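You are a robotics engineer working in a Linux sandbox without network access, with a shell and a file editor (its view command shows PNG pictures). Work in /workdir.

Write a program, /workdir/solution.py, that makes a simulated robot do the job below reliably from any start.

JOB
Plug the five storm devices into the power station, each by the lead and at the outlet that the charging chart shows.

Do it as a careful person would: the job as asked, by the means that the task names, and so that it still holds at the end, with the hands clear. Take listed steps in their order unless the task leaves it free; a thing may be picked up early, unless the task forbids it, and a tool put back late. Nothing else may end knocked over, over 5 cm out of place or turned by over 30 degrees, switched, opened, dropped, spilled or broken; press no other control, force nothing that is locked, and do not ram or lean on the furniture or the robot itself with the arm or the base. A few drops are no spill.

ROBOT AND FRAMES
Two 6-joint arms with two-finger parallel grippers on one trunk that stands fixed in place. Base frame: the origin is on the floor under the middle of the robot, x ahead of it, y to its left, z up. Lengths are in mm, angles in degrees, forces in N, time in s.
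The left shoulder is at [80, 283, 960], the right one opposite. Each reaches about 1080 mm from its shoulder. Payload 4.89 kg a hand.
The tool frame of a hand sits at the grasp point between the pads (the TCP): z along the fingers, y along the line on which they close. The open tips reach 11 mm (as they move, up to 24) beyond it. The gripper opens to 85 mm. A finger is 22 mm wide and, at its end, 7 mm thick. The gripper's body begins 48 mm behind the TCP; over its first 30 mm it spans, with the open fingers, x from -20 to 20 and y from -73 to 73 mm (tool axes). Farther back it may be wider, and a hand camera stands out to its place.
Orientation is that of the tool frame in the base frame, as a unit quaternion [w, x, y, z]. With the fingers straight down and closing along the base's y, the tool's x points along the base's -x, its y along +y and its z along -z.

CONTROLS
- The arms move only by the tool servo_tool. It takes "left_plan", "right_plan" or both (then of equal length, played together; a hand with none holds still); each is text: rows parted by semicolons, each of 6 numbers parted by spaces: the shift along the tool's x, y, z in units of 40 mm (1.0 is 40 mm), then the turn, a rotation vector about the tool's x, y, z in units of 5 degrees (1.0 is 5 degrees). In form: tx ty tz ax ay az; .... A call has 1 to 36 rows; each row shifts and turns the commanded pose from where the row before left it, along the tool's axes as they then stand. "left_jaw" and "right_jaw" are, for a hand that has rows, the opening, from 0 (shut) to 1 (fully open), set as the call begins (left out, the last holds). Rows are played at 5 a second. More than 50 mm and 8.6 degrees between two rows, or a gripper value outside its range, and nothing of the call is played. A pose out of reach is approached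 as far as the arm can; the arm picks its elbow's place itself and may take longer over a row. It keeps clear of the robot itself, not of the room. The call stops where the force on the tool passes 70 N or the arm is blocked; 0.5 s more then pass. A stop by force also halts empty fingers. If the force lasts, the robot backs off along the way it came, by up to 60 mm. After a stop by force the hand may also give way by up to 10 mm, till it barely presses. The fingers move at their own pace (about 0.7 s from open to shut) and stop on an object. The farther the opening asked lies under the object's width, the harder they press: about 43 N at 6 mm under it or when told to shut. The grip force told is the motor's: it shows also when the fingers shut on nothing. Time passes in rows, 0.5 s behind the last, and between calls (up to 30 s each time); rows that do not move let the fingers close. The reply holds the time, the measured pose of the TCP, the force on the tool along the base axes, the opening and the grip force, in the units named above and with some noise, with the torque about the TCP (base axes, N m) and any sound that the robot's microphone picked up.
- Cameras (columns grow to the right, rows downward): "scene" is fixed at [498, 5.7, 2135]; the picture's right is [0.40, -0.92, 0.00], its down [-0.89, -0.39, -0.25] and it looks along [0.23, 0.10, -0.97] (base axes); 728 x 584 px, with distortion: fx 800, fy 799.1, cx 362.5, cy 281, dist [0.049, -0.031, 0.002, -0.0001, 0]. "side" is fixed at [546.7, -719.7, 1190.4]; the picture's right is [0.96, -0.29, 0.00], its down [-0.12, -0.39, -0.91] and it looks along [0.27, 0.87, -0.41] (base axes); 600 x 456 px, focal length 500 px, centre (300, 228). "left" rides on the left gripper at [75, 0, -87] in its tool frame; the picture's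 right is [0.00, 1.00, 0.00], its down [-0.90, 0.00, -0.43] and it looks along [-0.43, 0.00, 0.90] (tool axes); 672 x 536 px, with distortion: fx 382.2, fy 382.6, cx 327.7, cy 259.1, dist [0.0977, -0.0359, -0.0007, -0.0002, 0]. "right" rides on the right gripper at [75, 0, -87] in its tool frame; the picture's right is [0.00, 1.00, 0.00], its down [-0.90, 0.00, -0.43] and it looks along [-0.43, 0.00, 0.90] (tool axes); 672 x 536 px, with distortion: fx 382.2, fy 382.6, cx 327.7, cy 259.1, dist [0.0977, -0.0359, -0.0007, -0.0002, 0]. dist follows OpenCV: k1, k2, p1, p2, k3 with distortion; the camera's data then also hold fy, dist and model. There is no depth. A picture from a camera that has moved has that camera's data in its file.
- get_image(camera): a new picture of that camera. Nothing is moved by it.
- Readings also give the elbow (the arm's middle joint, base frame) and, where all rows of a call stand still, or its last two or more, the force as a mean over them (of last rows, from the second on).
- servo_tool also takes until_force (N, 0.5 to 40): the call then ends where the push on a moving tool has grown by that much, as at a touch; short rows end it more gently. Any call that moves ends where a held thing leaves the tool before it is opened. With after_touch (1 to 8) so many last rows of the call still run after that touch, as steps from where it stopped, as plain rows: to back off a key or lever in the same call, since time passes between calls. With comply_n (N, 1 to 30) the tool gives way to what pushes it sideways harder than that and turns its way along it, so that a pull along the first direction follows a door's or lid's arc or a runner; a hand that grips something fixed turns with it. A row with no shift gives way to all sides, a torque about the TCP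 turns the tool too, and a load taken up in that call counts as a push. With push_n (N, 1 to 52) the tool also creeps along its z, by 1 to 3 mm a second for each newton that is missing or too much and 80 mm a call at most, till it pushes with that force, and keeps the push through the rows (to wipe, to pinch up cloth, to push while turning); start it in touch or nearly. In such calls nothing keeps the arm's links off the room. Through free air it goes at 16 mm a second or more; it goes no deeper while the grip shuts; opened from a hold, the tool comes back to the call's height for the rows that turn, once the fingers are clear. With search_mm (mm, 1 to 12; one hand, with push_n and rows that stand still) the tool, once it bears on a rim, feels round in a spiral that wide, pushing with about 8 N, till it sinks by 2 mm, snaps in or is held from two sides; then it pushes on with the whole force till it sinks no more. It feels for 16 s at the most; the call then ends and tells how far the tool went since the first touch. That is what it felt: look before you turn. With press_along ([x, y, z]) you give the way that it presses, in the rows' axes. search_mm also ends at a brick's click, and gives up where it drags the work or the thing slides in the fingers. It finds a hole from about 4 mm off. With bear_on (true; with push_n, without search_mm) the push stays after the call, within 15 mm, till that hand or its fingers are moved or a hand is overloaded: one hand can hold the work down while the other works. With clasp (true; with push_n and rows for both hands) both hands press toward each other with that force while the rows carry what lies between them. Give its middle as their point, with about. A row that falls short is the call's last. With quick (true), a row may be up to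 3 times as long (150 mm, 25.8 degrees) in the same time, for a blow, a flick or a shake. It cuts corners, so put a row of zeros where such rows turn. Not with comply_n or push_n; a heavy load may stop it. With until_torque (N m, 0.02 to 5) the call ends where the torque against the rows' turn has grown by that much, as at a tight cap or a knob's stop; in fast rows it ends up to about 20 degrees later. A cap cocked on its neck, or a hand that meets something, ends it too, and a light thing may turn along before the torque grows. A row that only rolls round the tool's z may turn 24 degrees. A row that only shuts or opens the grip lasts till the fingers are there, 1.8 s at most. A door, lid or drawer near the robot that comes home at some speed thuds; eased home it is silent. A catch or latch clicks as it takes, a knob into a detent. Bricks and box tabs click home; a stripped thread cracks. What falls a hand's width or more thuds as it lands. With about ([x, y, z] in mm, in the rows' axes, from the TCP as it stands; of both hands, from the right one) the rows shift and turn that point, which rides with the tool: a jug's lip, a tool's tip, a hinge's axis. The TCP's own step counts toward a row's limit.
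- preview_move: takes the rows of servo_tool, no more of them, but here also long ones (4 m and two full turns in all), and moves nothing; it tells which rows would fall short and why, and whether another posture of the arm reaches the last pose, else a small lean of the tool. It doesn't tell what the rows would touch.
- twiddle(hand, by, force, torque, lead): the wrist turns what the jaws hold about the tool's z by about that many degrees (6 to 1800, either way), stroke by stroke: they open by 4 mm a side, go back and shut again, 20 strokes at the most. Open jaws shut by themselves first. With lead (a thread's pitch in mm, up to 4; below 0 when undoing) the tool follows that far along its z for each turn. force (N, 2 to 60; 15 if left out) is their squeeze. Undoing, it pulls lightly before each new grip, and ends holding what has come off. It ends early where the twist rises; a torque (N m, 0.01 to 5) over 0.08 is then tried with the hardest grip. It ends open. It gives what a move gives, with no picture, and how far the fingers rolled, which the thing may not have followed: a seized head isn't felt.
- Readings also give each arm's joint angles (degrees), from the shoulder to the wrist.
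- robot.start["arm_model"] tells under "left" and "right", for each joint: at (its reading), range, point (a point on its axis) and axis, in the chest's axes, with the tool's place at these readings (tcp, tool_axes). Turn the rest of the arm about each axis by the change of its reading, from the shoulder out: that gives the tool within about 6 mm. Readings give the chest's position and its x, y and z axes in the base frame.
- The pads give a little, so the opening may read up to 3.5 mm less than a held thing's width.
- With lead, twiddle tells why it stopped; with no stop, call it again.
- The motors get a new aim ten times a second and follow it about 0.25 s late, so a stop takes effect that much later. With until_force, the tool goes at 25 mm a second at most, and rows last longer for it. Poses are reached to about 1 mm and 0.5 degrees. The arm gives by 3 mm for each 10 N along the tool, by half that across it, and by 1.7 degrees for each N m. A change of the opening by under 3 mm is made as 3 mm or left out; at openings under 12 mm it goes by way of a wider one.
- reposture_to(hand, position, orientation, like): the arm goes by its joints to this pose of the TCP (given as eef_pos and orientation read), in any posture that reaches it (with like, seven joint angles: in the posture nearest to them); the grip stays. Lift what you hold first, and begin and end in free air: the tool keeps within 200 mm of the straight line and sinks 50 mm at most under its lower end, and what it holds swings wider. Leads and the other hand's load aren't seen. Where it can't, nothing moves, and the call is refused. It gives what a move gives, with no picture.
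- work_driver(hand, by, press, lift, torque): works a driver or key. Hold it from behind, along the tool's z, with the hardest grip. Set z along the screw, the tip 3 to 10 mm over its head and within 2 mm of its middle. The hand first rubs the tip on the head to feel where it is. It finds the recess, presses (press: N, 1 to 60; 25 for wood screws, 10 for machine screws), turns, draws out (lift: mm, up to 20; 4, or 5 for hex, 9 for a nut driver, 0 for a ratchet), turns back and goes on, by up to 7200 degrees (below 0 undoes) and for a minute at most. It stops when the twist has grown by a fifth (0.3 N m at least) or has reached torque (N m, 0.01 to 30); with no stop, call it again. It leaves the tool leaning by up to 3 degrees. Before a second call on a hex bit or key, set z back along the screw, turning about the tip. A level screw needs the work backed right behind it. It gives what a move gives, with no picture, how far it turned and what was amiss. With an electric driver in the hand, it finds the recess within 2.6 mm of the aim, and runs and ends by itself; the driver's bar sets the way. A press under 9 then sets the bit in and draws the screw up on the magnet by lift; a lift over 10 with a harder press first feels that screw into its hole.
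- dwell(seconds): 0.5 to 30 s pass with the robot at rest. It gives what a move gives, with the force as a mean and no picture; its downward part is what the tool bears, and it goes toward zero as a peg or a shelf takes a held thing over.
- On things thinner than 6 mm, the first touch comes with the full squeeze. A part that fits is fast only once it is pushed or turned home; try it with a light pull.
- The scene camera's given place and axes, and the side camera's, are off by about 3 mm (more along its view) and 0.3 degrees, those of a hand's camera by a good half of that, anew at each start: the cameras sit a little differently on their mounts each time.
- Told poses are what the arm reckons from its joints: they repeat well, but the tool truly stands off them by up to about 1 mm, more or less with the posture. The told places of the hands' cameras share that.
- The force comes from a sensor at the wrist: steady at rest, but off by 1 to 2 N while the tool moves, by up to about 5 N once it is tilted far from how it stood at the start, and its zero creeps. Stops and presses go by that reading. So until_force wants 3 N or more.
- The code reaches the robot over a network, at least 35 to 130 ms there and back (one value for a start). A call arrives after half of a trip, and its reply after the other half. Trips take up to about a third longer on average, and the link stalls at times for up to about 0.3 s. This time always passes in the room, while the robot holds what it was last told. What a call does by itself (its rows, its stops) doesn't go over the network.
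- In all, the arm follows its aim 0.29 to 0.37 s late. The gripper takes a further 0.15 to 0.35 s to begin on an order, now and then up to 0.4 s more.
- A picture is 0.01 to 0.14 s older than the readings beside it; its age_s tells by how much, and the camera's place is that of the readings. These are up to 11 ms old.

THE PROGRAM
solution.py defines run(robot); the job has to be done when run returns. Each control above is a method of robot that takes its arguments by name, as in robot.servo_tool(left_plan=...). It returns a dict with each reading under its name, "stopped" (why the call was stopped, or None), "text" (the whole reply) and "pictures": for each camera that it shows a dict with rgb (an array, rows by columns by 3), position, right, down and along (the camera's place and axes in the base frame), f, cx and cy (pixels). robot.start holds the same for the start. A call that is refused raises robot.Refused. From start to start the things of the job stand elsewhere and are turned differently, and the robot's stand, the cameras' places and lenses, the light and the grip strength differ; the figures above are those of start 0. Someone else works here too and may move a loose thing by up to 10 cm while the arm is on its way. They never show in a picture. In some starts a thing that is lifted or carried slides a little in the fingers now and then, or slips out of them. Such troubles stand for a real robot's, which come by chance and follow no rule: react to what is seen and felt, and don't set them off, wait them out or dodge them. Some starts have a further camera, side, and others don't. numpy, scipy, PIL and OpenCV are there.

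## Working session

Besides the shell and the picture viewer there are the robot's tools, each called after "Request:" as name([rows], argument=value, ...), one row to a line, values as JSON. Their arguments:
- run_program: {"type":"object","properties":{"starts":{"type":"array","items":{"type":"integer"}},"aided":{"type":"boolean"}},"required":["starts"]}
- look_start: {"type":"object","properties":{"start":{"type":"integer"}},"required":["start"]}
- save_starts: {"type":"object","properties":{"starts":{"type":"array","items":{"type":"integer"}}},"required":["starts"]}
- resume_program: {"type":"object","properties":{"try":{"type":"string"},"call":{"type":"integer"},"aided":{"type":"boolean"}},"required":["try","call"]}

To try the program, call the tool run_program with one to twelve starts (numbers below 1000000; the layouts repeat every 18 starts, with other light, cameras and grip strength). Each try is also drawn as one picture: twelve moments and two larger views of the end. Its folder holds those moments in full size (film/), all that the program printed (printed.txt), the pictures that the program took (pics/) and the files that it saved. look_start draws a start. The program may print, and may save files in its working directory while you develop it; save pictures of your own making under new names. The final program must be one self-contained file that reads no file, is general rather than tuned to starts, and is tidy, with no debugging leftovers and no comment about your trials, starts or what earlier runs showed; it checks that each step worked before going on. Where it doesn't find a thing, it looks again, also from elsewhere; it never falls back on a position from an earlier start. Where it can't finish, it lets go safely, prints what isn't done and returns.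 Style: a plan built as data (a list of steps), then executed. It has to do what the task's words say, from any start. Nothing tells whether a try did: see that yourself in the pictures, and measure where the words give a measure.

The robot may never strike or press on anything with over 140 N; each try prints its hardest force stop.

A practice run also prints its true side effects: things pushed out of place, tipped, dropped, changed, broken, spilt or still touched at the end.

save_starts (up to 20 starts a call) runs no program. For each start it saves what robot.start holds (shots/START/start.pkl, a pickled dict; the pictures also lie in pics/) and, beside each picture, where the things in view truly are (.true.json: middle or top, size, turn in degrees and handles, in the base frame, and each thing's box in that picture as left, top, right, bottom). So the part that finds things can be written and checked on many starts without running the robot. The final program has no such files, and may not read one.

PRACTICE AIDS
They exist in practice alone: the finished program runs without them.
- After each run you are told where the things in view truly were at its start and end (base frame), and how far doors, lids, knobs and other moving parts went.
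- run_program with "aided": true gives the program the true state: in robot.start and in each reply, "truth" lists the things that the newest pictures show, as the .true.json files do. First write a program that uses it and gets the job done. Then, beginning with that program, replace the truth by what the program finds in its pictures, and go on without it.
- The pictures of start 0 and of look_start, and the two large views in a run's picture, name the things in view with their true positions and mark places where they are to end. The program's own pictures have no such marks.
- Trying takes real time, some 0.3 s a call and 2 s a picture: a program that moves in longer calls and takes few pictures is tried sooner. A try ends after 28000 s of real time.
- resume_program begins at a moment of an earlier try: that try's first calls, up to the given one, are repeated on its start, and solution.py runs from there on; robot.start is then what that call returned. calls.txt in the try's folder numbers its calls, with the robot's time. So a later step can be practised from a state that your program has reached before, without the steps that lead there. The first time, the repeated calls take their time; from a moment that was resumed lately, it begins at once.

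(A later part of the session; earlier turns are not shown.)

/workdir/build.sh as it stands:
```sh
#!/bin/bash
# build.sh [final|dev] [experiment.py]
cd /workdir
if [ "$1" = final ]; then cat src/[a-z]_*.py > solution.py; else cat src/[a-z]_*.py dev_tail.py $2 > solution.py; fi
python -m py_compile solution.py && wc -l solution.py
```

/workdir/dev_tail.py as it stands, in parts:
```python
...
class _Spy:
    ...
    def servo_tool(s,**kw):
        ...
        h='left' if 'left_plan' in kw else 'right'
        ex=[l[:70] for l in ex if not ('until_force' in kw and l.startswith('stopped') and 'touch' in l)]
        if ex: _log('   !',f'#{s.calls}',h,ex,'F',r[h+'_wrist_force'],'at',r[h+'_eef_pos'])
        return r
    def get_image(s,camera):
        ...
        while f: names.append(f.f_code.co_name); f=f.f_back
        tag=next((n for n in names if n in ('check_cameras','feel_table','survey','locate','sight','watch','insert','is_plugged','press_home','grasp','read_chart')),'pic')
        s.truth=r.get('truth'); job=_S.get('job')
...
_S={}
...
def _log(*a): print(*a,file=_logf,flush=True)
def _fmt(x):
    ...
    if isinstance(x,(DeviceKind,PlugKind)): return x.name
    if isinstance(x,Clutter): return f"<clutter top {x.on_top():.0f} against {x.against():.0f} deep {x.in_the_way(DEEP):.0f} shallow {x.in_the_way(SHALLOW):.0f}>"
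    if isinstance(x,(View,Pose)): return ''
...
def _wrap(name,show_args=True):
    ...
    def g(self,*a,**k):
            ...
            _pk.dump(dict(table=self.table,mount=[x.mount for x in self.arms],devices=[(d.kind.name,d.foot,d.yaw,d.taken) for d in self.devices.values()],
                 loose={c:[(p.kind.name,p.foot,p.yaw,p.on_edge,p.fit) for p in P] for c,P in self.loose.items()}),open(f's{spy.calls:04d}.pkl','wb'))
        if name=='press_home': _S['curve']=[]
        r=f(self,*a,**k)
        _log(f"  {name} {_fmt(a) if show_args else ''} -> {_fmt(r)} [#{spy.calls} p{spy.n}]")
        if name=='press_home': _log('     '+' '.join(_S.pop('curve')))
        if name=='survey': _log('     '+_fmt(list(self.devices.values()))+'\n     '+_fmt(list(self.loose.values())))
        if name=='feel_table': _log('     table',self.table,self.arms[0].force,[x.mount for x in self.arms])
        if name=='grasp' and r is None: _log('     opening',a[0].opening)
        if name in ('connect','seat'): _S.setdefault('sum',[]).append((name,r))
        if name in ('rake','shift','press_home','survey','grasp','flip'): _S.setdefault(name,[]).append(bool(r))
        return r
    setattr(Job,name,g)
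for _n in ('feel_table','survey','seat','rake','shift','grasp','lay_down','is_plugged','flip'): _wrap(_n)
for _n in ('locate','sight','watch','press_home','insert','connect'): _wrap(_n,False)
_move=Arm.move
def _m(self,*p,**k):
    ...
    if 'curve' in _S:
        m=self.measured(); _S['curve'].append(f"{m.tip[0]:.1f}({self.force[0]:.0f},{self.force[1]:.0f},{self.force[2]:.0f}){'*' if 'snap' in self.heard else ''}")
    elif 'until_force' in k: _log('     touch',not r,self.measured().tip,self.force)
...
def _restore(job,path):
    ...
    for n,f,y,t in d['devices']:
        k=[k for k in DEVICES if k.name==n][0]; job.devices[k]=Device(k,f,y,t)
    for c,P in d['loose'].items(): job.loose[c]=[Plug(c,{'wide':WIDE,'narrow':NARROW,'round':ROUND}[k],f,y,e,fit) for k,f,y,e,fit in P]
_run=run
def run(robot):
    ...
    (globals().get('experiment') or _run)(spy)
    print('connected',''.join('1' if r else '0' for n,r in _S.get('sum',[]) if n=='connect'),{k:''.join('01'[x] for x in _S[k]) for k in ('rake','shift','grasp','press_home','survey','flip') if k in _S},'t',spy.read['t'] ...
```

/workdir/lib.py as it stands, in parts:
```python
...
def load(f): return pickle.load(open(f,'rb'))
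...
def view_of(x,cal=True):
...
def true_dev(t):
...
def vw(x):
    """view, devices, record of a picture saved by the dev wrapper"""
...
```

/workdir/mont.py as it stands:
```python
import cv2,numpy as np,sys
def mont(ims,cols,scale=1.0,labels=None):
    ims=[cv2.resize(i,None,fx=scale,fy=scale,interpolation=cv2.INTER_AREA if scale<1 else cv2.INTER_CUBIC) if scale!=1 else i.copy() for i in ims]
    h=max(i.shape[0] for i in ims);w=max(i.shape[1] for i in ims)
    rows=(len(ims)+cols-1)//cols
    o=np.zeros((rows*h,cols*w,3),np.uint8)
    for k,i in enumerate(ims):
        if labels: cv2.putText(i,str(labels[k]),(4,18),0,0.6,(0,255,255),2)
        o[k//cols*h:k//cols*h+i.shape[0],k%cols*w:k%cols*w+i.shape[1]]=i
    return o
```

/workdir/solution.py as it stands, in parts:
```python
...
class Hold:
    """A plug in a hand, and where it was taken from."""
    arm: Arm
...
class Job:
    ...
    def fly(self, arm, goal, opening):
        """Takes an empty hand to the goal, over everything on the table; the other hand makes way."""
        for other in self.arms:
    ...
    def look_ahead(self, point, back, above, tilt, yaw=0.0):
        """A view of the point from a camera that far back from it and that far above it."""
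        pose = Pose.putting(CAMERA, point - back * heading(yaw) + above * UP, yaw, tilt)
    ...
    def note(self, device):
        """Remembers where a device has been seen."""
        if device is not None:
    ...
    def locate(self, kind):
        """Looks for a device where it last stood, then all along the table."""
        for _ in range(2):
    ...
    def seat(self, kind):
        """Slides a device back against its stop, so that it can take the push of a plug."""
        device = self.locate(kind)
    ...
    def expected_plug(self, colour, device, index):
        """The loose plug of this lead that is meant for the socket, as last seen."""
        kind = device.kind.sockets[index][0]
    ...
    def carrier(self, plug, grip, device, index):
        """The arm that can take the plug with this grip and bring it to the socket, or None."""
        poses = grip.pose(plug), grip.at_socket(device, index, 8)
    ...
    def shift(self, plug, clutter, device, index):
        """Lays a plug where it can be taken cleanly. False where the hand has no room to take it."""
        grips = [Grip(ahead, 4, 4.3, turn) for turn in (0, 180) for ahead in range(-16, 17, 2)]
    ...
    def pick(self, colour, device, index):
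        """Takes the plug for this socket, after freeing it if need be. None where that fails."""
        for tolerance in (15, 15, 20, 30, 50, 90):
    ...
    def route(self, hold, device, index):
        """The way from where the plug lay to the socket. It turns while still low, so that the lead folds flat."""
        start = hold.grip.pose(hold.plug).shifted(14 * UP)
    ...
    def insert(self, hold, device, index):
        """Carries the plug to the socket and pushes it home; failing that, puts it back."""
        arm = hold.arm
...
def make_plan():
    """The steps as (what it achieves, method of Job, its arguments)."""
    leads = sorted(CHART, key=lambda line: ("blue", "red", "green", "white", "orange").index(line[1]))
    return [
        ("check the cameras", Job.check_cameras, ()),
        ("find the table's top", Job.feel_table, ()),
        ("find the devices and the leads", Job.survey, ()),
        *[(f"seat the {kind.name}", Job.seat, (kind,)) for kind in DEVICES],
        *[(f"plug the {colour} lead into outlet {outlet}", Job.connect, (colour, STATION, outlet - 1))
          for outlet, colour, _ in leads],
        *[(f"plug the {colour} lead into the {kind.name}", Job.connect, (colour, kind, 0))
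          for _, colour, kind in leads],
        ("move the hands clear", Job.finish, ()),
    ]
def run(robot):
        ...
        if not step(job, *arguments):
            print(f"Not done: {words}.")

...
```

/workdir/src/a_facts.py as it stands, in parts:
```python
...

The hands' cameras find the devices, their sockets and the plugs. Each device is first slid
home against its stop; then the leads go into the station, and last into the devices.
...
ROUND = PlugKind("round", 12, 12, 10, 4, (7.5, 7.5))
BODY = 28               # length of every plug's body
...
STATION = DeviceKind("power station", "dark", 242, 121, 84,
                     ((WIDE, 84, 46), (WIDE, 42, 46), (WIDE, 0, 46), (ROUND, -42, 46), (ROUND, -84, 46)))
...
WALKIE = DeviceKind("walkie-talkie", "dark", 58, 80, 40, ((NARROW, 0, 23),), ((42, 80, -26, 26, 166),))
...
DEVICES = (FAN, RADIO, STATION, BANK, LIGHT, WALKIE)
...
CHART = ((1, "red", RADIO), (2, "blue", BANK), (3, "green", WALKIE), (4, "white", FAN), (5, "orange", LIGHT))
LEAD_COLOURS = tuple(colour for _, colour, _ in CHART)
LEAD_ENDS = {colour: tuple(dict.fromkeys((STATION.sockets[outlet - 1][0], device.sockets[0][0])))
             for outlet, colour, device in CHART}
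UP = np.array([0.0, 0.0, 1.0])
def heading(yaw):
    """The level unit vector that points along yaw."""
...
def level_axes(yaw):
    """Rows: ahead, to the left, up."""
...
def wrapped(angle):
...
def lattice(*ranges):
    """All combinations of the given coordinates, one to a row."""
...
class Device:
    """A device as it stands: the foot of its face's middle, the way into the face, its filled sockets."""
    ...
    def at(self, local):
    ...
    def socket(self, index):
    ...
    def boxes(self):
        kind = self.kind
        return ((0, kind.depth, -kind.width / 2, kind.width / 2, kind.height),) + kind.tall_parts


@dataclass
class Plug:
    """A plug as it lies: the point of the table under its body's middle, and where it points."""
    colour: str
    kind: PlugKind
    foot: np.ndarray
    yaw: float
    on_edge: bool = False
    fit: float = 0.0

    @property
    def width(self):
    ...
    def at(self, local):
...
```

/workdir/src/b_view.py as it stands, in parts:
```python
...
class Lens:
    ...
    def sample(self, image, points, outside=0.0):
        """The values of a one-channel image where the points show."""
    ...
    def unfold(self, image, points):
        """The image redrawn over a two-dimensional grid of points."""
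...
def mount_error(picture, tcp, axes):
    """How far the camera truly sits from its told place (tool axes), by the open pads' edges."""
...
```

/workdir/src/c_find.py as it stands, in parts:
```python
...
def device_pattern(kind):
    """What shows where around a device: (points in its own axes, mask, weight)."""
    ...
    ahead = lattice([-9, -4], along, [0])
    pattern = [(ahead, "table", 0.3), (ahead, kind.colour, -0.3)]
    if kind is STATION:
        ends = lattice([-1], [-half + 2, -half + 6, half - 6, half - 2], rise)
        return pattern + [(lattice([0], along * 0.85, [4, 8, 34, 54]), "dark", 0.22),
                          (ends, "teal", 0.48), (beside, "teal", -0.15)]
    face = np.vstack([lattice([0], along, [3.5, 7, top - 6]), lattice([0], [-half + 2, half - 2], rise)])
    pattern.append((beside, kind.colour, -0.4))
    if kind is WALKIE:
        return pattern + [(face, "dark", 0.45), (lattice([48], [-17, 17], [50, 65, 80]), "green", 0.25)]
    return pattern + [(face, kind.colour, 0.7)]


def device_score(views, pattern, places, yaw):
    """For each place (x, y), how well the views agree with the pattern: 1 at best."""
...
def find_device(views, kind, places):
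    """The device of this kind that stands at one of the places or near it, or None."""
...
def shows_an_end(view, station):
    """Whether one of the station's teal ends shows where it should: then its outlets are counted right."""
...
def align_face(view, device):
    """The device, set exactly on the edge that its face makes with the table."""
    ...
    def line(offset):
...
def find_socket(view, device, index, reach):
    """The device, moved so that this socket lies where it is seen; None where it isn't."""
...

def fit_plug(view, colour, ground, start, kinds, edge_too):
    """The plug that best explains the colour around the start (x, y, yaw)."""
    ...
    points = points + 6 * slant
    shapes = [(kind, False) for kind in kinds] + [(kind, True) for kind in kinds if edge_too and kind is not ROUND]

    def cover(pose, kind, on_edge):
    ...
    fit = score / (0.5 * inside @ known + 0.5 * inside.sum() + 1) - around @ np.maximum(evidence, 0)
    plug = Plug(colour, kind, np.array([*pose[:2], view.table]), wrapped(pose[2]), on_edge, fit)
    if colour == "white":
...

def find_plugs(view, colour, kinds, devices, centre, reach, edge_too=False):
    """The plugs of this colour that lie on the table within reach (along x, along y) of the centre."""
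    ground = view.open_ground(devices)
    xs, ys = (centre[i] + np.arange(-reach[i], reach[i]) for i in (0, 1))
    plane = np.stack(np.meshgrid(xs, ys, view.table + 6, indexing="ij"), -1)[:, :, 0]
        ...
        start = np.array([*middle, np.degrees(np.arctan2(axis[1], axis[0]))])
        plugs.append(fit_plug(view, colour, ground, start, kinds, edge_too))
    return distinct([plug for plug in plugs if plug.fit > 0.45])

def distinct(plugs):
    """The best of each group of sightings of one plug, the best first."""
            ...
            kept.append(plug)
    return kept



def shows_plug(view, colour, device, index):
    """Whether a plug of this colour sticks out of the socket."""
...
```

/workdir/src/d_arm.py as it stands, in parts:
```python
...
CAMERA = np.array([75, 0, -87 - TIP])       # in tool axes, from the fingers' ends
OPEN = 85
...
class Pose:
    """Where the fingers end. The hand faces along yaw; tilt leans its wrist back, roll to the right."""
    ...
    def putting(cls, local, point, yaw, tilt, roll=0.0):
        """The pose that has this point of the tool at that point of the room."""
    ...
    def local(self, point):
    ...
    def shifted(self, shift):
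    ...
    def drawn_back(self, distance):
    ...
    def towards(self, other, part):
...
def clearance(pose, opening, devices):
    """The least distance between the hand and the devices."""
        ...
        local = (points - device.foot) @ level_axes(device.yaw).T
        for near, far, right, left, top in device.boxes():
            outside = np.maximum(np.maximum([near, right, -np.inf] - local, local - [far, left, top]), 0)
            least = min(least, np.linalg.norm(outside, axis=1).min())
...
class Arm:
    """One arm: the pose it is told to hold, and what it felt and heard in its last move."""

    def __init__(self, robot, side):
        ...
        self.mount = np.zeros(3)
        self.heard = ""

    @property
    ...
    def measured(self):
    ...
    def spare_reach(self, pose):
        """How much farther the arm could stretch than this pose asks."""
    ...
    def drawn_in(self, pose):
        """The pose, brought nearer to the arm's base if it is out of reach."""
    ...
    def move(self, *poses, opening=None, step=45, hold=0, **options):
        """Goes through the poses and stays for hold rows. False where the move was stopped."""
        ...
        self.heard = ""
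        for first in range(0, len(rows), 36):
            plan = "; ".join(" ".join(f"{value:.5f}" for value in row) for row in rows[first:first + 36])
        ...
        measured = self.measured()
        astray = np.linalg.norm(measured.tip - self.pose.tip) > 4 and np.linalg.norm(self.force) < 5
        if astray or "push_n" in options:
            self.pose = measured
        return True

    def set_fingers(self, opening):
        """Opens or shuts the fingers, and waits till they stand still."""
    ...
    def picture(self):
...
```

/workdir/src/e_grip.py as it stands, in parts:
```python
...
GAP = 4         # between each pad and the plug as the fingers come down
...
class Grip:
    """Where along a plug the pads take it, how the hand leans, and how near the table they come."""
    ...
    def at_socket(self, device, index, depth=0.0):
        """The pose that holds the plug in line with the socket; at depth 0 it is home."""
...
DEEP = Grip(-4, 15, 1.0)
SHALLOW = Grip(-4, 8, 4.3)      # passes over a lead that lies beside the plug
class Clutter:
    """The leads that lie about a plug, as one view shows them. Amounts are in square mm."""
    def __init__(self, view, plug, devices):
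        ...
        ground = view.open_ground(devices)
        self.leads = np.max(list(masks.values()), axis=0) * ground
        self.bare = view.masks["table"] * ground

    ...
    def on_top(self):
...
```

```bash
cd /workdir; cp -r src src_v1; python - <<'E'
def sub(path,old,new,cnt=1):
    s=open(path).read(); assert s.count(old)>=1,(path,old); open(path,'w').write(s.replace(old,new,cnt))
A='src/a_facts.py'
sub(A,'''        return ((0, kind.depth, -kind.width / 2, kind.width / 2, kind.height),) + kind.tall_parts
''','''        return ((0, kind.depth, -kind.width / 2, kind.width / 2, kind.height),) + kind.tall_parts

    def plug_boxes(self):
        return tuple((-BODY - 10, 0, left - plug.width / 2, left + plug.width / 2, height + plug.height / 2)
                     for plug, left, height in (self.kind.sockets[index] for index in self.taken))

    def is_beside(self, point):
        """Whether the point lies behind the face's line, next to the device or in it."""
        depth, left, _ = level_axes(self.yaw) @ (point - self.foot)
        return depth > 5 and abs(left) < self.kind.width / 2 + 35
''')
sub(A,'''    fit: float = 0.0
''','''    fit: float = 0.0
    seen_closely: bool = False
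''')
C='src/c_find.py'
sub(C,'''    pattern = [(ahead, "table", 0.3), (ahead, kind.colour, -0.3)]
''','''    pattern = [(ahead, "table", 0.2), (ahead, kind.colour, -0.3)]
''')
sub(C,'''"dark", 0.22),
                          (ends, "teal", 0.48)''','''"dark", 0.26),
                          (ends, "teal", 0.54)''')
sub(C,'''    face = np.vstack([lattice([0], along, [3.5, 7, top - 6]), lattice([0], [-half + 2, half - 2], rise)])
    pattern.append((beside, kind.colour, -0.4))
    if kind is WALKIE:
        return pattern + [(face, "dark", 0.45), (lattice([48], [-17, 17], [50, 65, 80]), "green", 0.25)]
    return pattern + [(face, kind.colour, 0.7)]
''','''    edges = np.vstack([lattice([0], along, [3.5, 7]), lattice([0], [-half + 2, half - 2], rise)])
    upper = np.vstack([lattice([0], along, [top - 6]), lattice([5, 10], along, [top])])
    pattern.append((beside, kind.colour, -0.4))
    if kind is WALKIE:
        body = lattice([48], [-17, 17], [50, 65, 80])
        return pattern + [(edges, "dark", 0.35), (upper, "dark", 0.15), (body, "green", 0.3)]
    return pattern + [(edges, kind.colour, 0.45), (upper, kind.colour, 0.35)]
''')
sub(C,'''def fit_plug(view, colour, ground, start, kinds, edge_too):''','''def fit_plug(view, colour, ground, start, closely):''')
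sub(C,'''    shapes = [(kind, False) for kind in kinds] + [(kind, True) for kind in kinds if edge_too and kind is not ROUND]
''','''    shapes = [(kind, False) for kind in LEAD_ENDS[colour]]
    shapes += [(kind, True) for kind, _ in shapes if closely and kind is not ROUND]
''')
sub(C,"wrapped(pose[2]), on_edge, fit)","wrapped(pose[2]), on_edge, fit, closely)")
sub(C,"def find_plugs(view, colour, kinds, devices, centre, reach, edge_too=False):","def find_plugs(view, colour, devices, centre, reach, closely=False):")
sub(C,"within reach (along x, along y) of the centre","within reach of the centre")
sub(C,"np.arange(-reach[i], reach[i])","np.arange(-reach, reach)")
sub(C,'''        plugs.append(fit_plug(view, colour, ground, start, kinds, edge_too))
    return distinct([plug for plug in plugs if plug.fit > 0.45])''','''        plugs.append(fit_plug(view, colour, ground, start, closely))
    return distinct([plug for plug in plugs
                     if plug.fit > 0.45 and not any(device.is_beside(plug.foot) for device in devices)])''')
sub(C,"    return kept\n\n\n\n","    return kept\n\n\n")
D='src/d_arm.py'
sub(D,"in device.boxes():\n            outside","in device.boxes() + device.plug_boxes():\n            outside")
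sub(D,'''and what it felt and heard in its last move."""''','''what it last felt, and all that was heard as it moved."""''')
sub(D,'''        self.heard = ""
        for first''','''        for first''')
sub(D,'''        astray = np.linalg.norm(measured.tip - self.pose.tip) > 4 and np.linalg.norm(self.force) < 5
        if astray or "push_n" in options:
            self.pose = measured
        return True
''','''        astray = np.linalg.norm(measured.tip - self.pose.tip) > 4 and np.linalg.norm(self.force) < 4
        if astray or "push_n" in options:
            self.pose = measured
        return True

    def settle(self, *poses, **options):
        """Moves through free air, then takes out what the readings show to be left over."""
        if not self.move(*poses, hold=2, **options):
            return False
        for gain in (0.9, 0.6, 0.5):
            if np.linalg.norm(self.measured().tip - poses[-1].tip) < 0.6:
                break
            self.pose = self.pose.towards(self.measured(), gain)
            self.move(poses[-1], hold=2)
        return True
''')
G='src/e_grip.py'
sub(G,'''        self.leads = np.max(list(masks.values()), axis=0) * ground
''','''        self.own = masks[plug.colour] * ground
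        self.leads = np.max(list(masks.values()), axis=0) * ground
''')
s=open(G).read()
s+='''
    def lead_points(self):
        """Points on top of the plug's own lead that no other lead comes near, the nearest behind the plug first."""
        span = np.arange(-140, 141)
        plane = self.plug.at(lattice(span, span, [2.5])).reshape(len(span), len(span), 3)
        own = cv2.distanceTransform((self.view.unfold(self.own, plane) > 0.5).astype(np.uint8), cv2.DIST_L2, 3)
        others = cv2.dilate(self.view.unfold(self.view.leads(but=self.plug.colour), plane), np.ones((25, 25)))
        points = plane[(own > 1.5) & (others < 0.5)][::5] + 1.5 * UP
        distances = np.linalg.norm(points - self.plug.at([-45, 0, 0]), axis=1)
        return [point for point in points[np.argsort(distances)] if np.linalg.norm(point - self.plug.foot) > 45]
'''
open(G,'w').write(s)
E
cat > src/f_job.py <<'E'

# ---------------------------------------------------------------- the job

TABLE_GUESS = 740
AHEAD = heading(0)
NUDGES = ((0, 0), (1.7, 3), (-1.7, -2), (3.2, 9), (-3.4, -5), (1.5, 12), (5, 6), (-5, 0))   # rise, and tilt with it


@dataclass
class Hold:
    """A plug in a hand, and where it was taken from."""
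    arm: Arm
    plug: Plug
    grip: Grip

    def lasts(self):
        return abs(self.arm.opening - self.plug.width) < 1.5


class Job:
    def __init__(self, robot):
        self.arms = [Arm(robot, "left"), Arm(robot, "right")]
        self.table = TABLE_GUESS
        self.devices = {}                                       # by kind, as last seen
        self.stops = {}                                         # by kind: how far ahead it stands when seated
        self.loose = {colour: [] for colour in LEAD_COLOURS}    # the plugs that lie on the table
        self.clicks = {}                                        # by socket: pops heard before its click
        self.awkward = None                                     # the plug that last failed, as it then lay
        self.flips = 0
        self.parked = set()

    def pops(self):
        """How often a plug has been heard to come out of a socket."""
        return sum(arm.heard.count("pop") for arm in self.arms)

    # ------------------------------------------------------------ getting about

    def best_arm(self, *poses):
        return max(self.arms, key=lambda arm: min(arm.spare_reach(pose) for pose in poses))

    def room(self, pose, opening):
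        return clearance(pose, opening, self.devices.values())

    def fits(self, pose, opening):
        return self.best_arm(pose).spare_reach(pose) > 0 and self.room(pose, opening) > 3

    def fly(self, arm, goal, opening):
        """Takes an empty hand to the goal, over everything on the table; the other hand makes way."""
        for other in self.arms:
            if other is not arm:
                self.park(other)
        self.parked.discard(arm)
        return self._cross(arm, goal, opening)

    def park(self, arm):
        if arm not in self.parked:
            self._cross(arm, Pose(np.array([520, 430 * arm.sign, self.table + 240]), tilt=15), OPEN)
            self.parked.add(arm)

    def _cross(self, arm, goal, opening):
        for height in (110, 200):
            start, end = (arm.drawn_in(pose.shifted(max(self.table + height - pose.tip[2], 0) * UP))
                          for pose in (arm.pose, goal))
            if min(self.room(start.towards(end, part), OPEN) for part in np.linspace(0, 1, 12)) > 8:
                break
        if start.tip[2] > arm.pose.tip[2] + 5:
            arm.move(start, step=30)
        return arm.move(end, arm.drawn_in(goal), opening=opening, step=40, hold=2)

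    def look(self, arm, pose):
        self.fly(arm, pose, OPEN)
        return arm.view(self.table)

    def look_ahead(self, point, back, above, tilt, yaw=0.0):
        """A view of the point from a camera that far back from it and that far above it."""
        pose = Pose.putting(CAMERA, point - back * heading(yaw) + above * UP, yaw, tilt)
        return self.look(self.best_arm(pose), pose)

    def look_down(self, arm, point):
        front = min(device.foot[0] for device in self.devices.values())
        camera = np.array([min(point[0], front - 70), point[1] - 20 * arm.sign, self.table + 235])
        return self.look(arm, Pose.putting(CAMERA, camera, 90 * arm.sign, -10))

    def look_along(self, x, height, tilt):
        """Views of the whole table, from left to right."""
        return [self.look(self.arms[y < 0], Pose(np.array([x, y, self.table + height]), tilt=tilt))
                for y in (400, 200, 0, -200, -400)]

    # ------------------------------------------------------------ getting to know the scene

    def check_cameras(self):
        for arm in self.arms:
            for x, y in ((720, 400), (700, 250), (680, 100)):
                self.fly(arm, Pose(np.array([x, y * arm.sign, self.table + 200]), tilt=-10), OPEN)
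                pose = arm.measured()
                error = mount_error(arm.picture(), pose.tcp, pose.axes)
                if error is not None:
                    arm.mount = error
                    break
        return True

    def feel_table(self):
        arm = self.arms[0]
        view = self.look(arm, Pose(np.array([640, 200, self.table + 240]), tilt=10))
        spots = lattice(np.arange(660, 770, 5), np.arange(50, 400, 5), [self.table])
        patch = lattice(np.arange(-16, 17, 4), np.arange(-22, 23, 4), [0])
        bare = view.sample(view.masks["table"] * view.free, spots[:, None] + patch).mean(1)
        spot = Pose(spots[np.argmax(bare)])
        self.fly(arm, spot.shifted(45 * UP), 14)
        if arm.move(spot.shifted(-25 * UP), step=2, until_force=4):
            return False
        self.table = arm.pose.tip[2]
        return True

    def find_devices(self):
        """Looks along the whole table for the devices, from a second distance if need be."""
        views, places = [], lattice(np.arange(700, 1000, 8), np.arange(-600, 640, 8))
        for stand in ((640, 238, 18), (700, 280, 8)):
            views += self.look_along(*stand)
            if all([self.note(find_device(views, kind, places)) for kind in DEVICES]):
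                return True
        return False

    def find_leads(self):
        """Looks along the whole table for the loose plugs, and from above too if some are missing."""
        self.loose = {colour: [] for colour in LEAD_COLOURS}

        def all_found(views):
            for view in views:
                for colour, known in self.loose.items():
                    seen = find_plugs(view, colour, self.devices.values(), (760, view.origin[1]), 220)
                    self.loose[colour] = distinct(known + seen)
            return all(len(self.loose[colour]) + self.is_taken(STATION, outlet - 1) + self.is_taken(kind, 0) >= 2
                       for outlet, colour, kind in CHART)

        return all_found(self.look_along(640, 238, 18)) or all_found(
            [self.look_down(self.arms[y < 0], (800, y)) for y in (500, 330, 160, 0, -160, -330, -500)])

    def note(self, device):
        """Remembers where a device has been seen."""
        if device is not None:
            known = self.devices.get(device.kind, device)
            device = self.devices[device.kind] = replace(device, taken=known.taken)
        return device

    def is_taken(self, kind, index):
        return kind in self.devices and index in self.devices[kind].taken

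    def mark(self, kind, index, taken):
        device = self.devices[kind]
        self.devices[kind] = replace(device, taken=tuple(i for i in device.taken if i != index) + (index,) * taken)

    def locate(self, kind):
        """Looks for a device where it last stood, then all along the table."""
        for again in (False, True):
            if again:
                self.find_devices()
            if kind in self.devices:
                foot = self.devices[kind].foot
                view = self.look_ahead(foot, 210, 260, 15)
                places = foot[:2] + lattice(np.arange(-120, 81, 6), np.arange(-110, 111, 6))
                if self.note(find_device([view], kind, places)):
                    return self.devices[kind]
        return None

    def sight(self, kind, index):
        """The device as a close look at this socket shows it; None unless the socket is there and empty."""
        device = self.devices.get(kind)
        if device is None:
            return None
        view = self.look_ahead(device.socket(index), 140, 135, 30, device.yaw)
        device = find_socket(view, align_face(view, device), index, (10, 6))
        return self.note(device) if device and (kind is not STATION or shows_an_end(view, device)) else None

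    # ------------------------------------------------------------ seating the devices

    def seat(self, kind):
        """Slides a device back against its stop, so that it can take the push of a plug."""
        device = self.locate(kind)
        for _ in range(3):
            if device is None:
                break
            gap = 14 + 20 * abs(np.tan(np.radians(device.yaw)))
            start = Pose.putting([-11, 0, 0], device.foot - gap * AHEAD + 22 * UP, 0, 15)
            arm = self.best_arm(start.shifted(50 * AHEAD))
            self.fly(arm, start.shifted(35 * UP), 28)
            arm.move(start, step=10)
            gone = 0.0
            while gone < 150:
                before = gone
                arm.move(start.shifted((gone + 60) * AHEAD), step=2, until_force=36 if kind is STATION else 7)
                gone = (arm.pose.tip - start.tip) @ AHEAD
                if gone - before < 3:
                    break
            arm.move(start.shifted((gone - 15) * AHEAD), start.shifted((gone - 30) * AHEAD + 30 * UP), step=15)
            stop = device.foot + (gone - gap) * AHEAD
            self.note(replace(device, foot=stop))
            device = self.locate(kind)
            if device is not None and abs(device.foot[0] - stop[0]) < 12 and abs(device.yaw) < 12:
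                self.stops[kind] = device.foot[0]
                return True
        return False

    def ready(self, kind, index):
        """The device, seated and with this socket closely seen, or None."""
        device = self.sight(kind, index) or (self.locate(kind) and self.sight(kind, index))
        if device and not device.taken and (self.stops.get(kind, np.inf) - device.foot[0] > 10 or abs(device.yaw) > 7):
            self.seat(kind)
            return self.sight(kind, index)
        return device

    # ------------------------------------------------------------ picking a plug

    def expected_plug(self, colour, device, index):
        """The loose plug of this lead that is meant for the socket, as last seen."""
        kind = device.kind.sockets[index][0]
        plugs = [plug for plug in self.loose[colour] if plug.kind is kind or not plug.seen_closely]
        if kind is ROUND and device.kind is STATION:
            partner = self.devices.get(next(other for _, lead, other in CHART if lead == colour), device)
            return max(plugs[:2], key=lambda plug: abs(plug.foot[1] - partner.foot[1]), default=None)
        return min(plugs, key=lambda plug: plug.kind is not kind, default=None)

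    def remember(self, old, *new):
        """Puts newer sightings of a lead's plugs in the place of an older one."""
        self.loose[old.colour] = [*new] + [plug for plug in self.loose[old.colour] if all(
            np.linalg.norm(plug.foot - other.foot) > 16 for other in (old, *new))]

    def watch(self, colour, device, index):
        """The plug for this socket as a close look shows it, with what lies about it; None if it isn't found."""
        searches = 2
        for _ in range(9):
            expected = self.expected_plug(colour, device, index)
            if expected is None:
                if not searches:
                    break
                searches -= 1
                self.find_leads()
                continue
            view = self.look_down(self.best_arm(DEEP.pose(expected), DEEP.at_socket(device, index)), expected.foot)
            seen = find_plugs(view, colour, self.devices.values(), expected.foot, 120, closely=True)
            near = [plug for plug in seen if np.linalg.norm(plug.foot - expected.foot) < 30]
            self.remember(expected, *near, *(replace(plug, seen_closely=False) for plug in seen[len(near):] * (not near)))
            if near and near[0].kind is device.kind.sockets[index][0]:
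                return Clutter(view, near[0], self.devices.values())
        return None

    def carrier(self, plug, grip, device, index):
        """The arm that can take the plug with this grip and bring it to the socket, or None."""
        poses = grip.pose(plug), grip.at_socket(device, index, 8)
        arm = self.best_arm(*poses)
        return arm if min(map(arm.spare_reach, poses)) > 0 and self.fits(poses[0], plug.width + 2 * GAP) else None

    def close_on(self, arm, pose, width):
        """Brings the fingers down on both sides of a plug and shuts them. False where something is in the way."""
        if not self.fly(arm, pose.drawn_back(45), width + 2 * GAP):
            return False
        arm.set_fingers(width + 2 * GAP)
        arm.settle(pose.drawn_back(18), step=12)
        arm.move(pose, step=5, hold=1)
        if arm.measured().tip[2] - pose.tip[2] > 3.2:
            return False
        arm.set_fingers(0)
        return True

    def grasp(self, arm, plug, grip):
        """Takes a plug off the table. The opening tells whether it lay flat or on its edge."""
        pose = grip.pose(plug)
        if self.close_on(arm, pose, plug.kind.width):
            grip = replace(grip, low=grip.low + arm.measured().tip[2] - pose.tip[2])
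            for on_edge in (False, True):
                hold = Hold(arm, replace(plug, on_edge=on_edge), grip)
                if hold.lasts() and arm.move(pose.shifted(14 * UP), step=7) and hold.lasts():
                    return hold
        self.let_go(arm)
        self.awkward = plug
        return None

    def let_go(self, arm):
        arm.set_fingers(min(max(arm.opening, 12) + 2 * GAP, OPEN))
        arm.move(arm.pose.drawn_back(45), step=15)

    def lay_down(self, hold, place):
        """Lowers the held plug onto the table at that place and lets go; one on its edge is rolled flat."""
        arm, pose = hold.arm, hold.grip.pose(place)
        arm.move(pose.shifted(14 * UP), step=20)
        if hold.plug.on_edge:
            self.flips += 1
            rolled = [replace(pose, tip=place.foot + 25 * UP, roll=roll * (-1) ** self.flips) for roll in (65, -65)]
            pose = max(rolled, key=lambda way: min(self.room(way, 26), arm.spare_reach(way), 15))
            arm.move(pose.shifted(18 * UP), step=20)
        arm.move(pose.shifted(0.5 * UP), step=3, until_force=8)
        self.let_go(arm)
        self.remember(hold.plug, replace(place, on_edge=False))

    def tow(self, clutter):
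        """Draws a plug away from the devices by its lead, under a fingertip. False where there is no room to."""
        plug = clutter.plug
        starts = (Pose.putting([7, 0, 0], point, 0, tilt) for point in clutter.lead_points() for tilt in (15, 30))
        start = next((pose for pose in starts if self.fits(pose, 0)), None)
        if start is None:
            return False
        way = (start.tip - plug.foot) * [1, 1, 0]
        way = way / np.linalg.norm(way) + np.interp(plug.foot[0], (680, 780), (1.0, -1.5)) * AHEAD
        way = 60 * way / np.linalg.norm(way)
        arm = self.best_arm(start)
        self.fly(arm, start.drawn_back(45), 0)
        arm.settle(start.drawn_back(12), step=12)
        arm.move(start.shifted(-6 * UP), step=2, until_force=3)
        arm.move(arm.pose.shifted(way), step=5, push_n=4)
        arm.move(arm.pose.drawn_back(45), step=15)
        self.remember(plug, replace(plug, foot=plug.foot + 0.7 * way))
        return True

    def shift(self, clutter, device, index):
        """Lays a plug where it can be taken cleanly. False where the hand has no room to take it."""
        plug = clutter.plug
        grips = [Grip(ahead, 4, 4.3, turn) for turn in (0, 180) for ahead in range(-14, 15, 2)]
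        grip = min((grip for grip in grips if self.fits(grip.pose(plug), plug.kind.width + 2 * GAP)), default=None,
                   key=lambda g: clutter.in_the_way(g) + 0.1 * g.ahead ** 2 + 0.2 * max(abs(g.pose(plug).yaw), 100)
                   + 0.05 * g.turn)
        if grip is None:
            return False
        arm = self.best_arm(grip.pose(plug))
        yaw = np.clip(plug.yaw, -100, 100)
        station = self.devices[STATION].foot
        slack = max(np.linalg.norm(plug.foot - station) + 5, 300)
        place = next((place for place in clutter.clear_places((yaw, 0.7 * yaw))
                      if np.linalg.norm(place.foot - station) < slack and arm.spare_reach(grip.pose(place)) > 0
                      and self.room(grip.pose(place), 26) > 8 and self.carrier(place, DEEP, device, index)), None)
        if place is None:
            return False
        hold = self.grasp(arm, plug, grip)
        if hold:
            self.lay_down(hold, place)
        return True

    def pick(self, colour, device, index):
        """Takes the plug for this socket, after freeing it if need be. None where that fails."""
        for tolerance in (15, 15, 20, 30, 50, 90, 200):
            clutter = self.watch(colour, device, index)
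            if clutter is None:
                return None
            plug, awkward, self.awkward = clutter.plug, self.awkward, None
            failed_here = awkward is not None and np.linalg.norm(awkward.foot - plug.foot) < 12
            if (failed_here or clutter.on_top() > tolerance) and self.tow(clutter):
                continue
            grips = [grip for grip in (DEEP, SHALLOW) if self.carrier(plug, grip, device, index)
                     and max(clutter.against(), clutter.in_the_way(grip)) < tolerance]
            if grips and not plug.on_edge:
                hold = self.grasp(self.carrier(plug, grips[0], device, index), plug, grips[0])
                if hold and not hold.plug.on_edge:
                    return hold
                if hold:
                    self.lay_down(hold, plug)
            elif not self.shift(clutter, device, index):
                self.tow(clutter)
        return None

    # ------------------------------------------------------------ plugging in

    def route(self, hold, device, index):
        """The way from where the plug lay to the socket. It turns while still low, so that the lead folds flat."""
        start = hold.grip.pose(hold.plug).shifted(14 * UP)
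        end = hold.grip.at_socket(device, index, -hold.plug.kind.pin - 8)
        away = start.shifted(min(device.foot[0] - 75 - start.tip[0], 0) * AHEAD)
        turned = replace(end, tip=away.tip + (end.tip - away.tip) * [0, 0.12, 0])
        over = end.shifted(24 * UP)
        rising = replace(over, tip=np.array([*turned.towards(over, 0.4).tip[:2], over.tip[2]]))
        return [hold.arm.drawn_in(pose) for pose in (start, away, turned, rising, over)] + [end]

    def push(self, arm, pose, ahead, trial):
        """Pushes a held plug on in small steps. True once it clicks. A trial ends early where it meets the rim."""
        snaps, rest = arm.heard.count("snap"), arm.force
        loads, places = [0.0], [pose.tip @ ahead]
        for way in np.arange(2, 40, 2):
            moved = arm.move(pose.shifted(way * ahead), step=3, hold=2)
            if arm.heard.count("snap") > snaps:
                return True
            loads.append(max((rest - arm.force) @ ahead, loads[-1]))
            places.append(arm.measured().tip @ ahead)
            sunk = np.interp(16, loads, places) - np.interp(5, loads, places)
            if not moved or arm.opening < 8 or loads[-1] > 46 or (trial and loads[-1] > 16 and sunk < 1.4):
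                break
        return False

    def press_home(self, hold, device, index):
        """Tries the held plug in the socket, a little higher or lower each time. True once it has clicked."""
        arm, kind = hold.arm, hold.plug.kind
        for rise, tilt in NUDGES:
            seen = find_socket(arm.view(self.table), device, index, (6, 6))
            if seen is not None:
                device = replace(device, foot=device.at([0, (seen.foot - device.foot) @ heading(device.yaw + 90), 0]))
            ahead = heading(device.yaw)
            pin = hold.grip.at_socket(device, index, -kind.pin).local(device.socket(index))
            start = Pose.putting(pin, device.socket(index) + rise * UP - 2 * ahead, device.yaw, hold.grip.tilt + tilt)
            if arm.settle(start, step=4) and self.push(arm, start, ahead, trial=True):
                return True
            if not hold.lasts():
                break
            arm.move(start.shifted(-6 * ahead), step=5, hold=1)
        return False

    def leave_plugged(self, arm, kind, index, clicked):
        """Lets go of a plug that is, or may be, in its socket."""
        self.mark(kind, index, True)
        self.clicks[kind, index] = self.pops() if clicked else None
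        arm.move(arm.measured())
        self.let_go(arm)

    def insert(self, hold, device, index):
        """Carries the plug to the socket and pushes it home; failing that, puts it back."""
        arm, route = hold.arm, self.route(hold, device, index)
        if arm.settle(*route, step=18) and hold.lasts():
            clicked = self.press_home(hold, device, index)
            if clicked or not hold.lasts():
                self.remember(hold.plug)
                self.leave_plugged(arm, device.kind, index, clicked)
                return
            if arm.move(*route[::-1], step=18) and hold.lasts():
                self.lay_down(hold, hold.plug)
                self.awkward = hold.plug
                return
        self.remember(hold.plug, replace(hold.plug, foot=np.array([*arm.pose.tip[:2], self.table])))
        self.let_go(arm)

    def press_again(self, kind, index):
        """Takes a plug that may sit loosely in its socket and pushes it on firmly."""
        device = self.devices[kind]
        pose = DEEP.at_socket(device, index, -2)
        arm = self.best_arm(pose)
        had_clicked = self.clicks[kind, index] is not None
        held = self.close_on(arm, pose, kind.sockets[index][0].width) and arm.opening > 8
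        clicked = held and (self.push(arm, pose, heading(device.yaw), trial=False) or had_clicked)
        self.leave_plugged(arm, kind, index, clicked)

    def is_plugged(self, colour, kind, index):
        device = self.devices[kind]
        return shows_plug(self.look_ahead(device.socket(index), 85, 225, 8, device.yaw), colour, device, index)

    def connect(self, colour, kind, index):
        """Sees to it that one end of a lead is in its socket, and has clicked there."""
        for tries_left in range(4, -1, -1):
            if self.is_taken(kind, index):
                if self.is_plugged(colour, kind, index) or (self.locate(kind) and self.is_plugged(colour, kind, index)):
                    if self.clicks[kind, index] == self.pops():
                        return True
                    if tries_left:
                        self.press_again(kind, index)
                    continue
                if not self.sight(kind, index):
                    break
                self.mark(kind, index, False)
            device = tries_left and self.ready(kind, index)
            hold = device and self.pick(colour, device, index)
            if not hold:
                break
            self.insert(hold, device, index)
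        return False

    def release(self):
        """Puts down whatever the hands hold."""
        for arm in self.arms:
            if arm.opening < 20:
                arm.pose = arm.measured()
                self.let_go(arm)

    def finish(self):
        for arm in self.arms:
            self.park(arm)
        return True


def make_plan():
    """The steps as (what it achieves, method of Job, its arguments)."""
    leads = sorted(CHART, key=lambda line: ("blue", "red", "green", "white", "orange").index(line[1]))
    connections = [
        *[(f"plug the {colour} lead into outlet {outlet}", Job.connect, (colour, STATION, outlet - 1))
          for outlet, colour, _ in leads],
        *[(f"plug the {colour} lead into the {kind.name}", Job.connect, (colour, kind, 0))
          for _, colour, kind in leads],
    ]
    return [
        ("check the cameras", Job.check_cameras, ()),
        ("find the table's top", Job.feel_table, ()),
        ("find the devices", Job.find_devices, ()),
        *[(f"seat the {kind.name}", Job.seat, (kind,)) for kind in DEVICES],
        ("find the leads", Job.find_leads, ()),
        *connections,
        *connections,       # the second round inspects each socket, and makes good what is amiss
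        ("move the hands clear", Job.finish, ()),
    ]


def run(robot):
    job = Job(robot)
    done = {}
    for words, step, arguments in make_plan():
        try:
            done[words] = step(job, *arguments)
        except robot.Refused:
            done[words] = False
            job.release()
    for words, achieved in done.items():
        if not achieved:
            print(f"Not done: {words}.")
E
python - <<'E'
import re
s=open('/workdir/dev_tail.py').read()
s=s.replace("('check_cameras','feel_table','survey','locate','sight','watch','insert','is_plugged','press_home','grasp','read_chart')","('check_cameras','feel_table','find_devices','find_leads','locate','sight','watch','is_plugged','press_home','grasp','read_chart')")
s=s.replace("ex=[l[:70] for l in ex if not (","ex=[l[:110] for l in ex if not l.startswith(('stops so far','heard: snap')) and not (")
s=s.replace("if isinstance(x,Clutter): return f\"<clutter top {x.on_top():.0f} against {x.against():.0f} deep {x.in_the_way(DEEP):.0f} shallow {x.in_the_way(SHALLOW):.0f}>\"","if isinstance(x,Clutter): return f\"{_fmt(x.plug)} c{x.on_top():.0f}/{x.against():.0f}/{x.in_the_way(DEEP):.0f}/{x.in_the_way(SHALLOW):.0f}\"")
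s=s.replace("""                 loose={c:""","""                 stops={k.name:v for k,v in self.stops.items()},loose={c:""")
s=s.replace("if name=='press_home': _S['curve']=[]","if name=='push': _S['curve']=[]")
s=s.replace("if name=='press_home': _log('     '+' '.join(_S.pop('curve')))","if name=='push': _log('     curve '+' '.join(_S.pop('curve')))")
s=s.replace("if name=='survey': _log('     '+_fmt(list(self.devices.values()))+'\\n     '+_fmt(list(self.loose.values())))","if name=='find_devices': _log('     '+_fmt(list(self.devices.values())))\n        if name=='find_leads': _log('     '+_fmt(list(self.loose.values())))")
s=s.replace("('rake','shift','press_home','survey','grasp','flip'): _S","('tow','shift','push','find_leads','grasp','press_again'): _S")
s=s.replace("('feel_table','survey','seat','rake','shift','grasp','lay_down','is_plugged','flip')","('feel_table','find_devices','find_leads','seat','grasp','lay_down','is_plugged','press_again')")
s=s.replace("('locate','sight','watch','press_home','insert','connect')","('locate','sight','watch','tow','shift','push','press_home','insert','connect')")
s=s.replace("{'*' if 'snap' in self.heard else ''}","{'*' if 'snap' in self.reading['text'] else ''}")
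s=s.replace("for k in ('rake','shift','grasp','press_home','survey','flip') if","for k in ('tow','shift','grasp','push','find_leads','press_again') if")
s=s.replace("job.devices[k]=Device(k,f,y,t)\n","job.devices[k]=Device(k,f,y,t); job.stops[k]=d.get('stops',{}).get(n,f[0])\n        for i in t: job.clicks[k,i]=0\n")
s=s.replace("        if name=='grasp' and r is None: _log('     opening',a[0].opening)\n","")
open('/workdir/dev_tail.py','w').write(s)
E
cat > lg.py <<'E'
import sys,re
# lg.py RUN [from_marker [to_marker]] [-f] : compact log
L=open(f'runs/{sys.argv[1]}/log.txt').read().split('\n')
full='-f' in sys.argv; a=[x for x in sys.argv[2:] if x!='-f']
on=not a; out=[]
for l in L:
    if a and a[0] in l and l.startswith('=='): on=True
    elif on and len(a)>1 and a[1] in l and l.startswith('=='): break
    if not on: continue
    if not full:
        if re.match(r"\s+(! #\d+ \w+ \['stopped in row \d+ \(\w+ hand\): the force on the tool changed|touch|locate  -> <|insert|is_plugged.*True|connect  -> True|press_home  -> True|push |lay_down|seat .*True|sight  -> <|<|feel_table|find_\w+  -> True)",l): continue
    l=re.sub(r'\s+',' ',l).replace('[ ','[').replace(' fit ',' f')
    if l.lstrip().startswith('grasp'): l=re.sub(r'<\w+ (wide|narrow|round)[^>]*> ','',l); l=re.sub(r'<hold \w+ open ([\d.]+)[^>]*>',r'\1',l)
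    if l.startswith(' shut') and not full:
        last=l; continue
    if l.startswith(' grasp') and 'None' in l and not full: l+=last
    if l.startswith(' curve'):
        P=re.findall(r'(\d+\.\d)\((-?\d+),(-?\d+),(-?\d+)\)(\*?)',l)
        if P[-1][4] and not full: l=f' OK peak {max(-int(p[1]) for p in P)} end '+'{}({},{},{})'.format(*P[-1][:4])
        else: l=' '+' '.join('{}({},{},{}){}'.format(*p) for p in P if int(p[1])<-1)
    if not full and l.startswith('==') and out and out[-1].startswith('=='): out.pop()
    out.append(l[:300])
print('\n'.join(out))
E
./build.sh dev; python - <<'E'
from lib import *
for run in sorted(glob.glob('runs/02[0-2]*')):
    X=sorted(glob.glob(run+'/p*_survey.pkl'))[:5]
    if not X: continue
    V=[vw(x) for x in X]; views=[v[0] for v in V]; s=''
    T={}
    for x in sorted(glob.glob(run+'/p[0-9]*.pkl'))[:22]:
        for t in load(x)['truth'] or []:
            if true_dev(t): T.setdefault(t['name'],true_dev(t))
    for k in DEVICES:
        f=find_device(views,k,lattice(np.arange(700,1000,8),np.arange(-600,640,8)))
        s+=f" |{k.name.split()[-1][:4]} "+('NONE' if f is None else f"{device_score(views,device_pattern(k),f.foot[None,:2],f.yaw)[0]:.2f} "+(f"{(f.foot-T[k.name].foot)[0]:.0f},{(f.foot-T[k.name].foot)[1]:.0f},{f.yaw-T[k.name].yaw:.0f}" if k.name in T else f"@{f.foot[1]:.0f}"))
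    print(run[5:],s)
E
```

```text
1336 solution.pyTraceback (most recent call last):
  File "<stdin>", line 5, in <module>
  File "/workdir/lib.py", line 33, in vw
    v=View(d['pic'],pose_of(d['read'],h)[1]@d['mount'][h],d['table'],d['read'][h+'_opening']>80)
                                            ~^^^^^^^^^
KeyError: 'mount'
```

```bash
cd /workdir; cat > t_find.py <<'E'
from lib import *
import sys
for run in sum((sorted(glob.glob(f'runs/{a}*')) for a in sys.argv[1:]),[]):
    X=(sorted(glob.glob(run+'/p*_survey.pkl')) or sorted(glob.glob(run+'/p*_find_devices.pkl')))[:5]
    if not X: continue
    views=[vw(x)[0] if 'mount' in load(x) else view_of(x)[0] for x in X]; s=''
    T={}
    for x in sorted(glob.glob(run+'/p[0-9]*.pkl'))[:22]:
        for t in load(x).get('truth') or []:
            if true_dev(t): T.setdefault(t['name'],true_dev(t))
    for k in DEVICES:
        f=find_device(views,k,lattice(np.arange(700,1000,8),np.arange(-600,640,8)))
        s+=f" |{k.name.split()[-1][:4]} "+('NONE' if f is None else f"{device_score(views,device_pattern(k),f.foot[None,:2],f.yaw)[0]:.2f} "+(f"{(f.foot-T[k.name].foot)[0]:.0f},{(f.foot-T[k.name].foot)[1]:.0f},{f.yaw-T[k.name].yaw:.0f}" if k.name in T else f"@{f.foot[1]:.0f}"))
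    print(run[5:],s)
E
python t_find.py 020 021 022
```

```text
020_start11  |fan 0.84 3,-0,-1 |radi 0.75 1,-3,1 |stat 0.76 -3,-1,-0 |bank 0.84 0,-2,0 |sear 0.83 @-290 |walk 0.75 -3,-2,2
020_start14  |fan 0.89 3,-2,2 |radi 0.85 0,-0,-1 |stat 0.90 -0,-1,-0 |bank 0.89 -0,-2,1 |sear 0.84 1,2,-3 |walk 0.79 0,-1,5
020_start15  |fan 0.95 3,-1,1 |radi 0.81 1,1,-1 |stat 0.87 @125 |bank 0.93 0,0,-1 |sear 0.87 2,1,-2 |walk 0.74 -1,-0,2
020_start17  |fan 0.90 0,1,-1 |radi 0.88 0,-2,1 |stat 0.86 -0,0,-0 |bank 0.85 -1,-1,-0 |sear 0.84 1,1,-3 |walk 0.76 -3,-3,6
020_start30  |fan 0.86 1,-1,-0 |radi 0.76 1,-1,1 |stat 0.81 -2,-0,-0 |bank 0.84 -2,-1,1 |sear 0.84 -1,1,-1 |walk 0.73 -7,-1,0
020_start32  |fan 0.90 2,-1,2 |radi 0.83 -0,-3,0 |stat 0.90 -0,-1,0 |bank 0.88 -0,-1,1 |sear 0.84 0,2,-2 |walk 0.78 -1,0,2
020_start5  |fan 0.87 2,-1,0 |radi 0.77 1,-2,1 |stat 0.69 -3,-1,-1 |bank 0.85 -1,0,-2 |sear 0.81 @-295 |walk 0.76 -3,-2,1
020_start9  |fan 0.89 -1,0,-2 |radi 0.74 -3,-1,-0 |stat 0.85 -4,1,-0 |bank 0.80 @-202 |sear 0.84 -1,3,-2 |walk 0.79 -4,1,2
021_start19  |fan 0.88 0,2,-1 |radi 0.78 -1,0,0 |stat 0.79 -2,2,-0 |bank 0.80 @-207 |sear 0.83 -0,3,-1 |walk 0.75 -2,-1,1
021_start34  |fan 0.85 3,4,-2 |radi 0.79 -1,1,1 |stat 0.75 -4,3,-1 |bank 0.81 -3,-1,-1 |sear 0.82 -2,1,-3 |walk 0.71 -7,-3,4
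022_start20  |fan 0.90 1,-2,-3 |radi 0.80 -1,-3,-0 |stat 0.90 -1,-1,0 |bank 0.91 @-202 |sear 0.84 1,-0,-0 |walk 0.80 -2,0,3
022_start21  |fan 0.87 -1,-0,-1 |radi 0.78 -3,-1,0 |stat 0.88 -3,-0,-0 |bank 0.88 -2,1,-1 |sear 0.82 -2,3,0 |walk 0.78 -1,2,-0
022_start23  |fan 0.87 -1,1,-3 |radi 0.78 -2,-2,1 |stat 0.87 -4,-0,-0 |bank 0.87 -1,1,-3 |sear 0.83 -1,1,-0 |walk 0.81 -2,1,2
022_start27  |fan 0.82 -0,-0,-1 |radi 0.69 0,-1,-2 |stat 0.75 -6,-1,0 |bank 0.81 @-201 |sear 0.83 -1,0,2 |walk 0.81 -5,1,2
022_start29  |fan 0.87 0,-1,-1 |radi 0.80 -2,-2,0 |stat 0.81 -5,-1,-1 |bank 0.88 -2,1,1 |sear 0.80 -0,2,1 |walk 0.73 -4,2,1
022_start33  |fan 0.98 1,-2,3 |radi 0.78 -3,1,-2 |stat 0.79 -5,-2,1 |bank 0.77 @-50 |sear 0.85 -1,-2,-1 |walk 0.73 -5,-1,3
```

```bash
cd /workdir; python - <<'E'
def sub(path,old,new,cnt=1):
    s=open(path).read(); assert s.count(old)>=1,(path,old); open(path,'w').write(s.replace(old,new,cnt))
sub('src/f_job.py','''            self.remember(expected, *near, *(replace(plug, seen_closely=False) for plug in seen[len(near):] * (not near)))
''','''            self.remember(expected, *(near or [replace(plug, seen_closely=False) for plug in seen]))
''')
E
./build.sh dev
```

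```text
1336 solution.py
```

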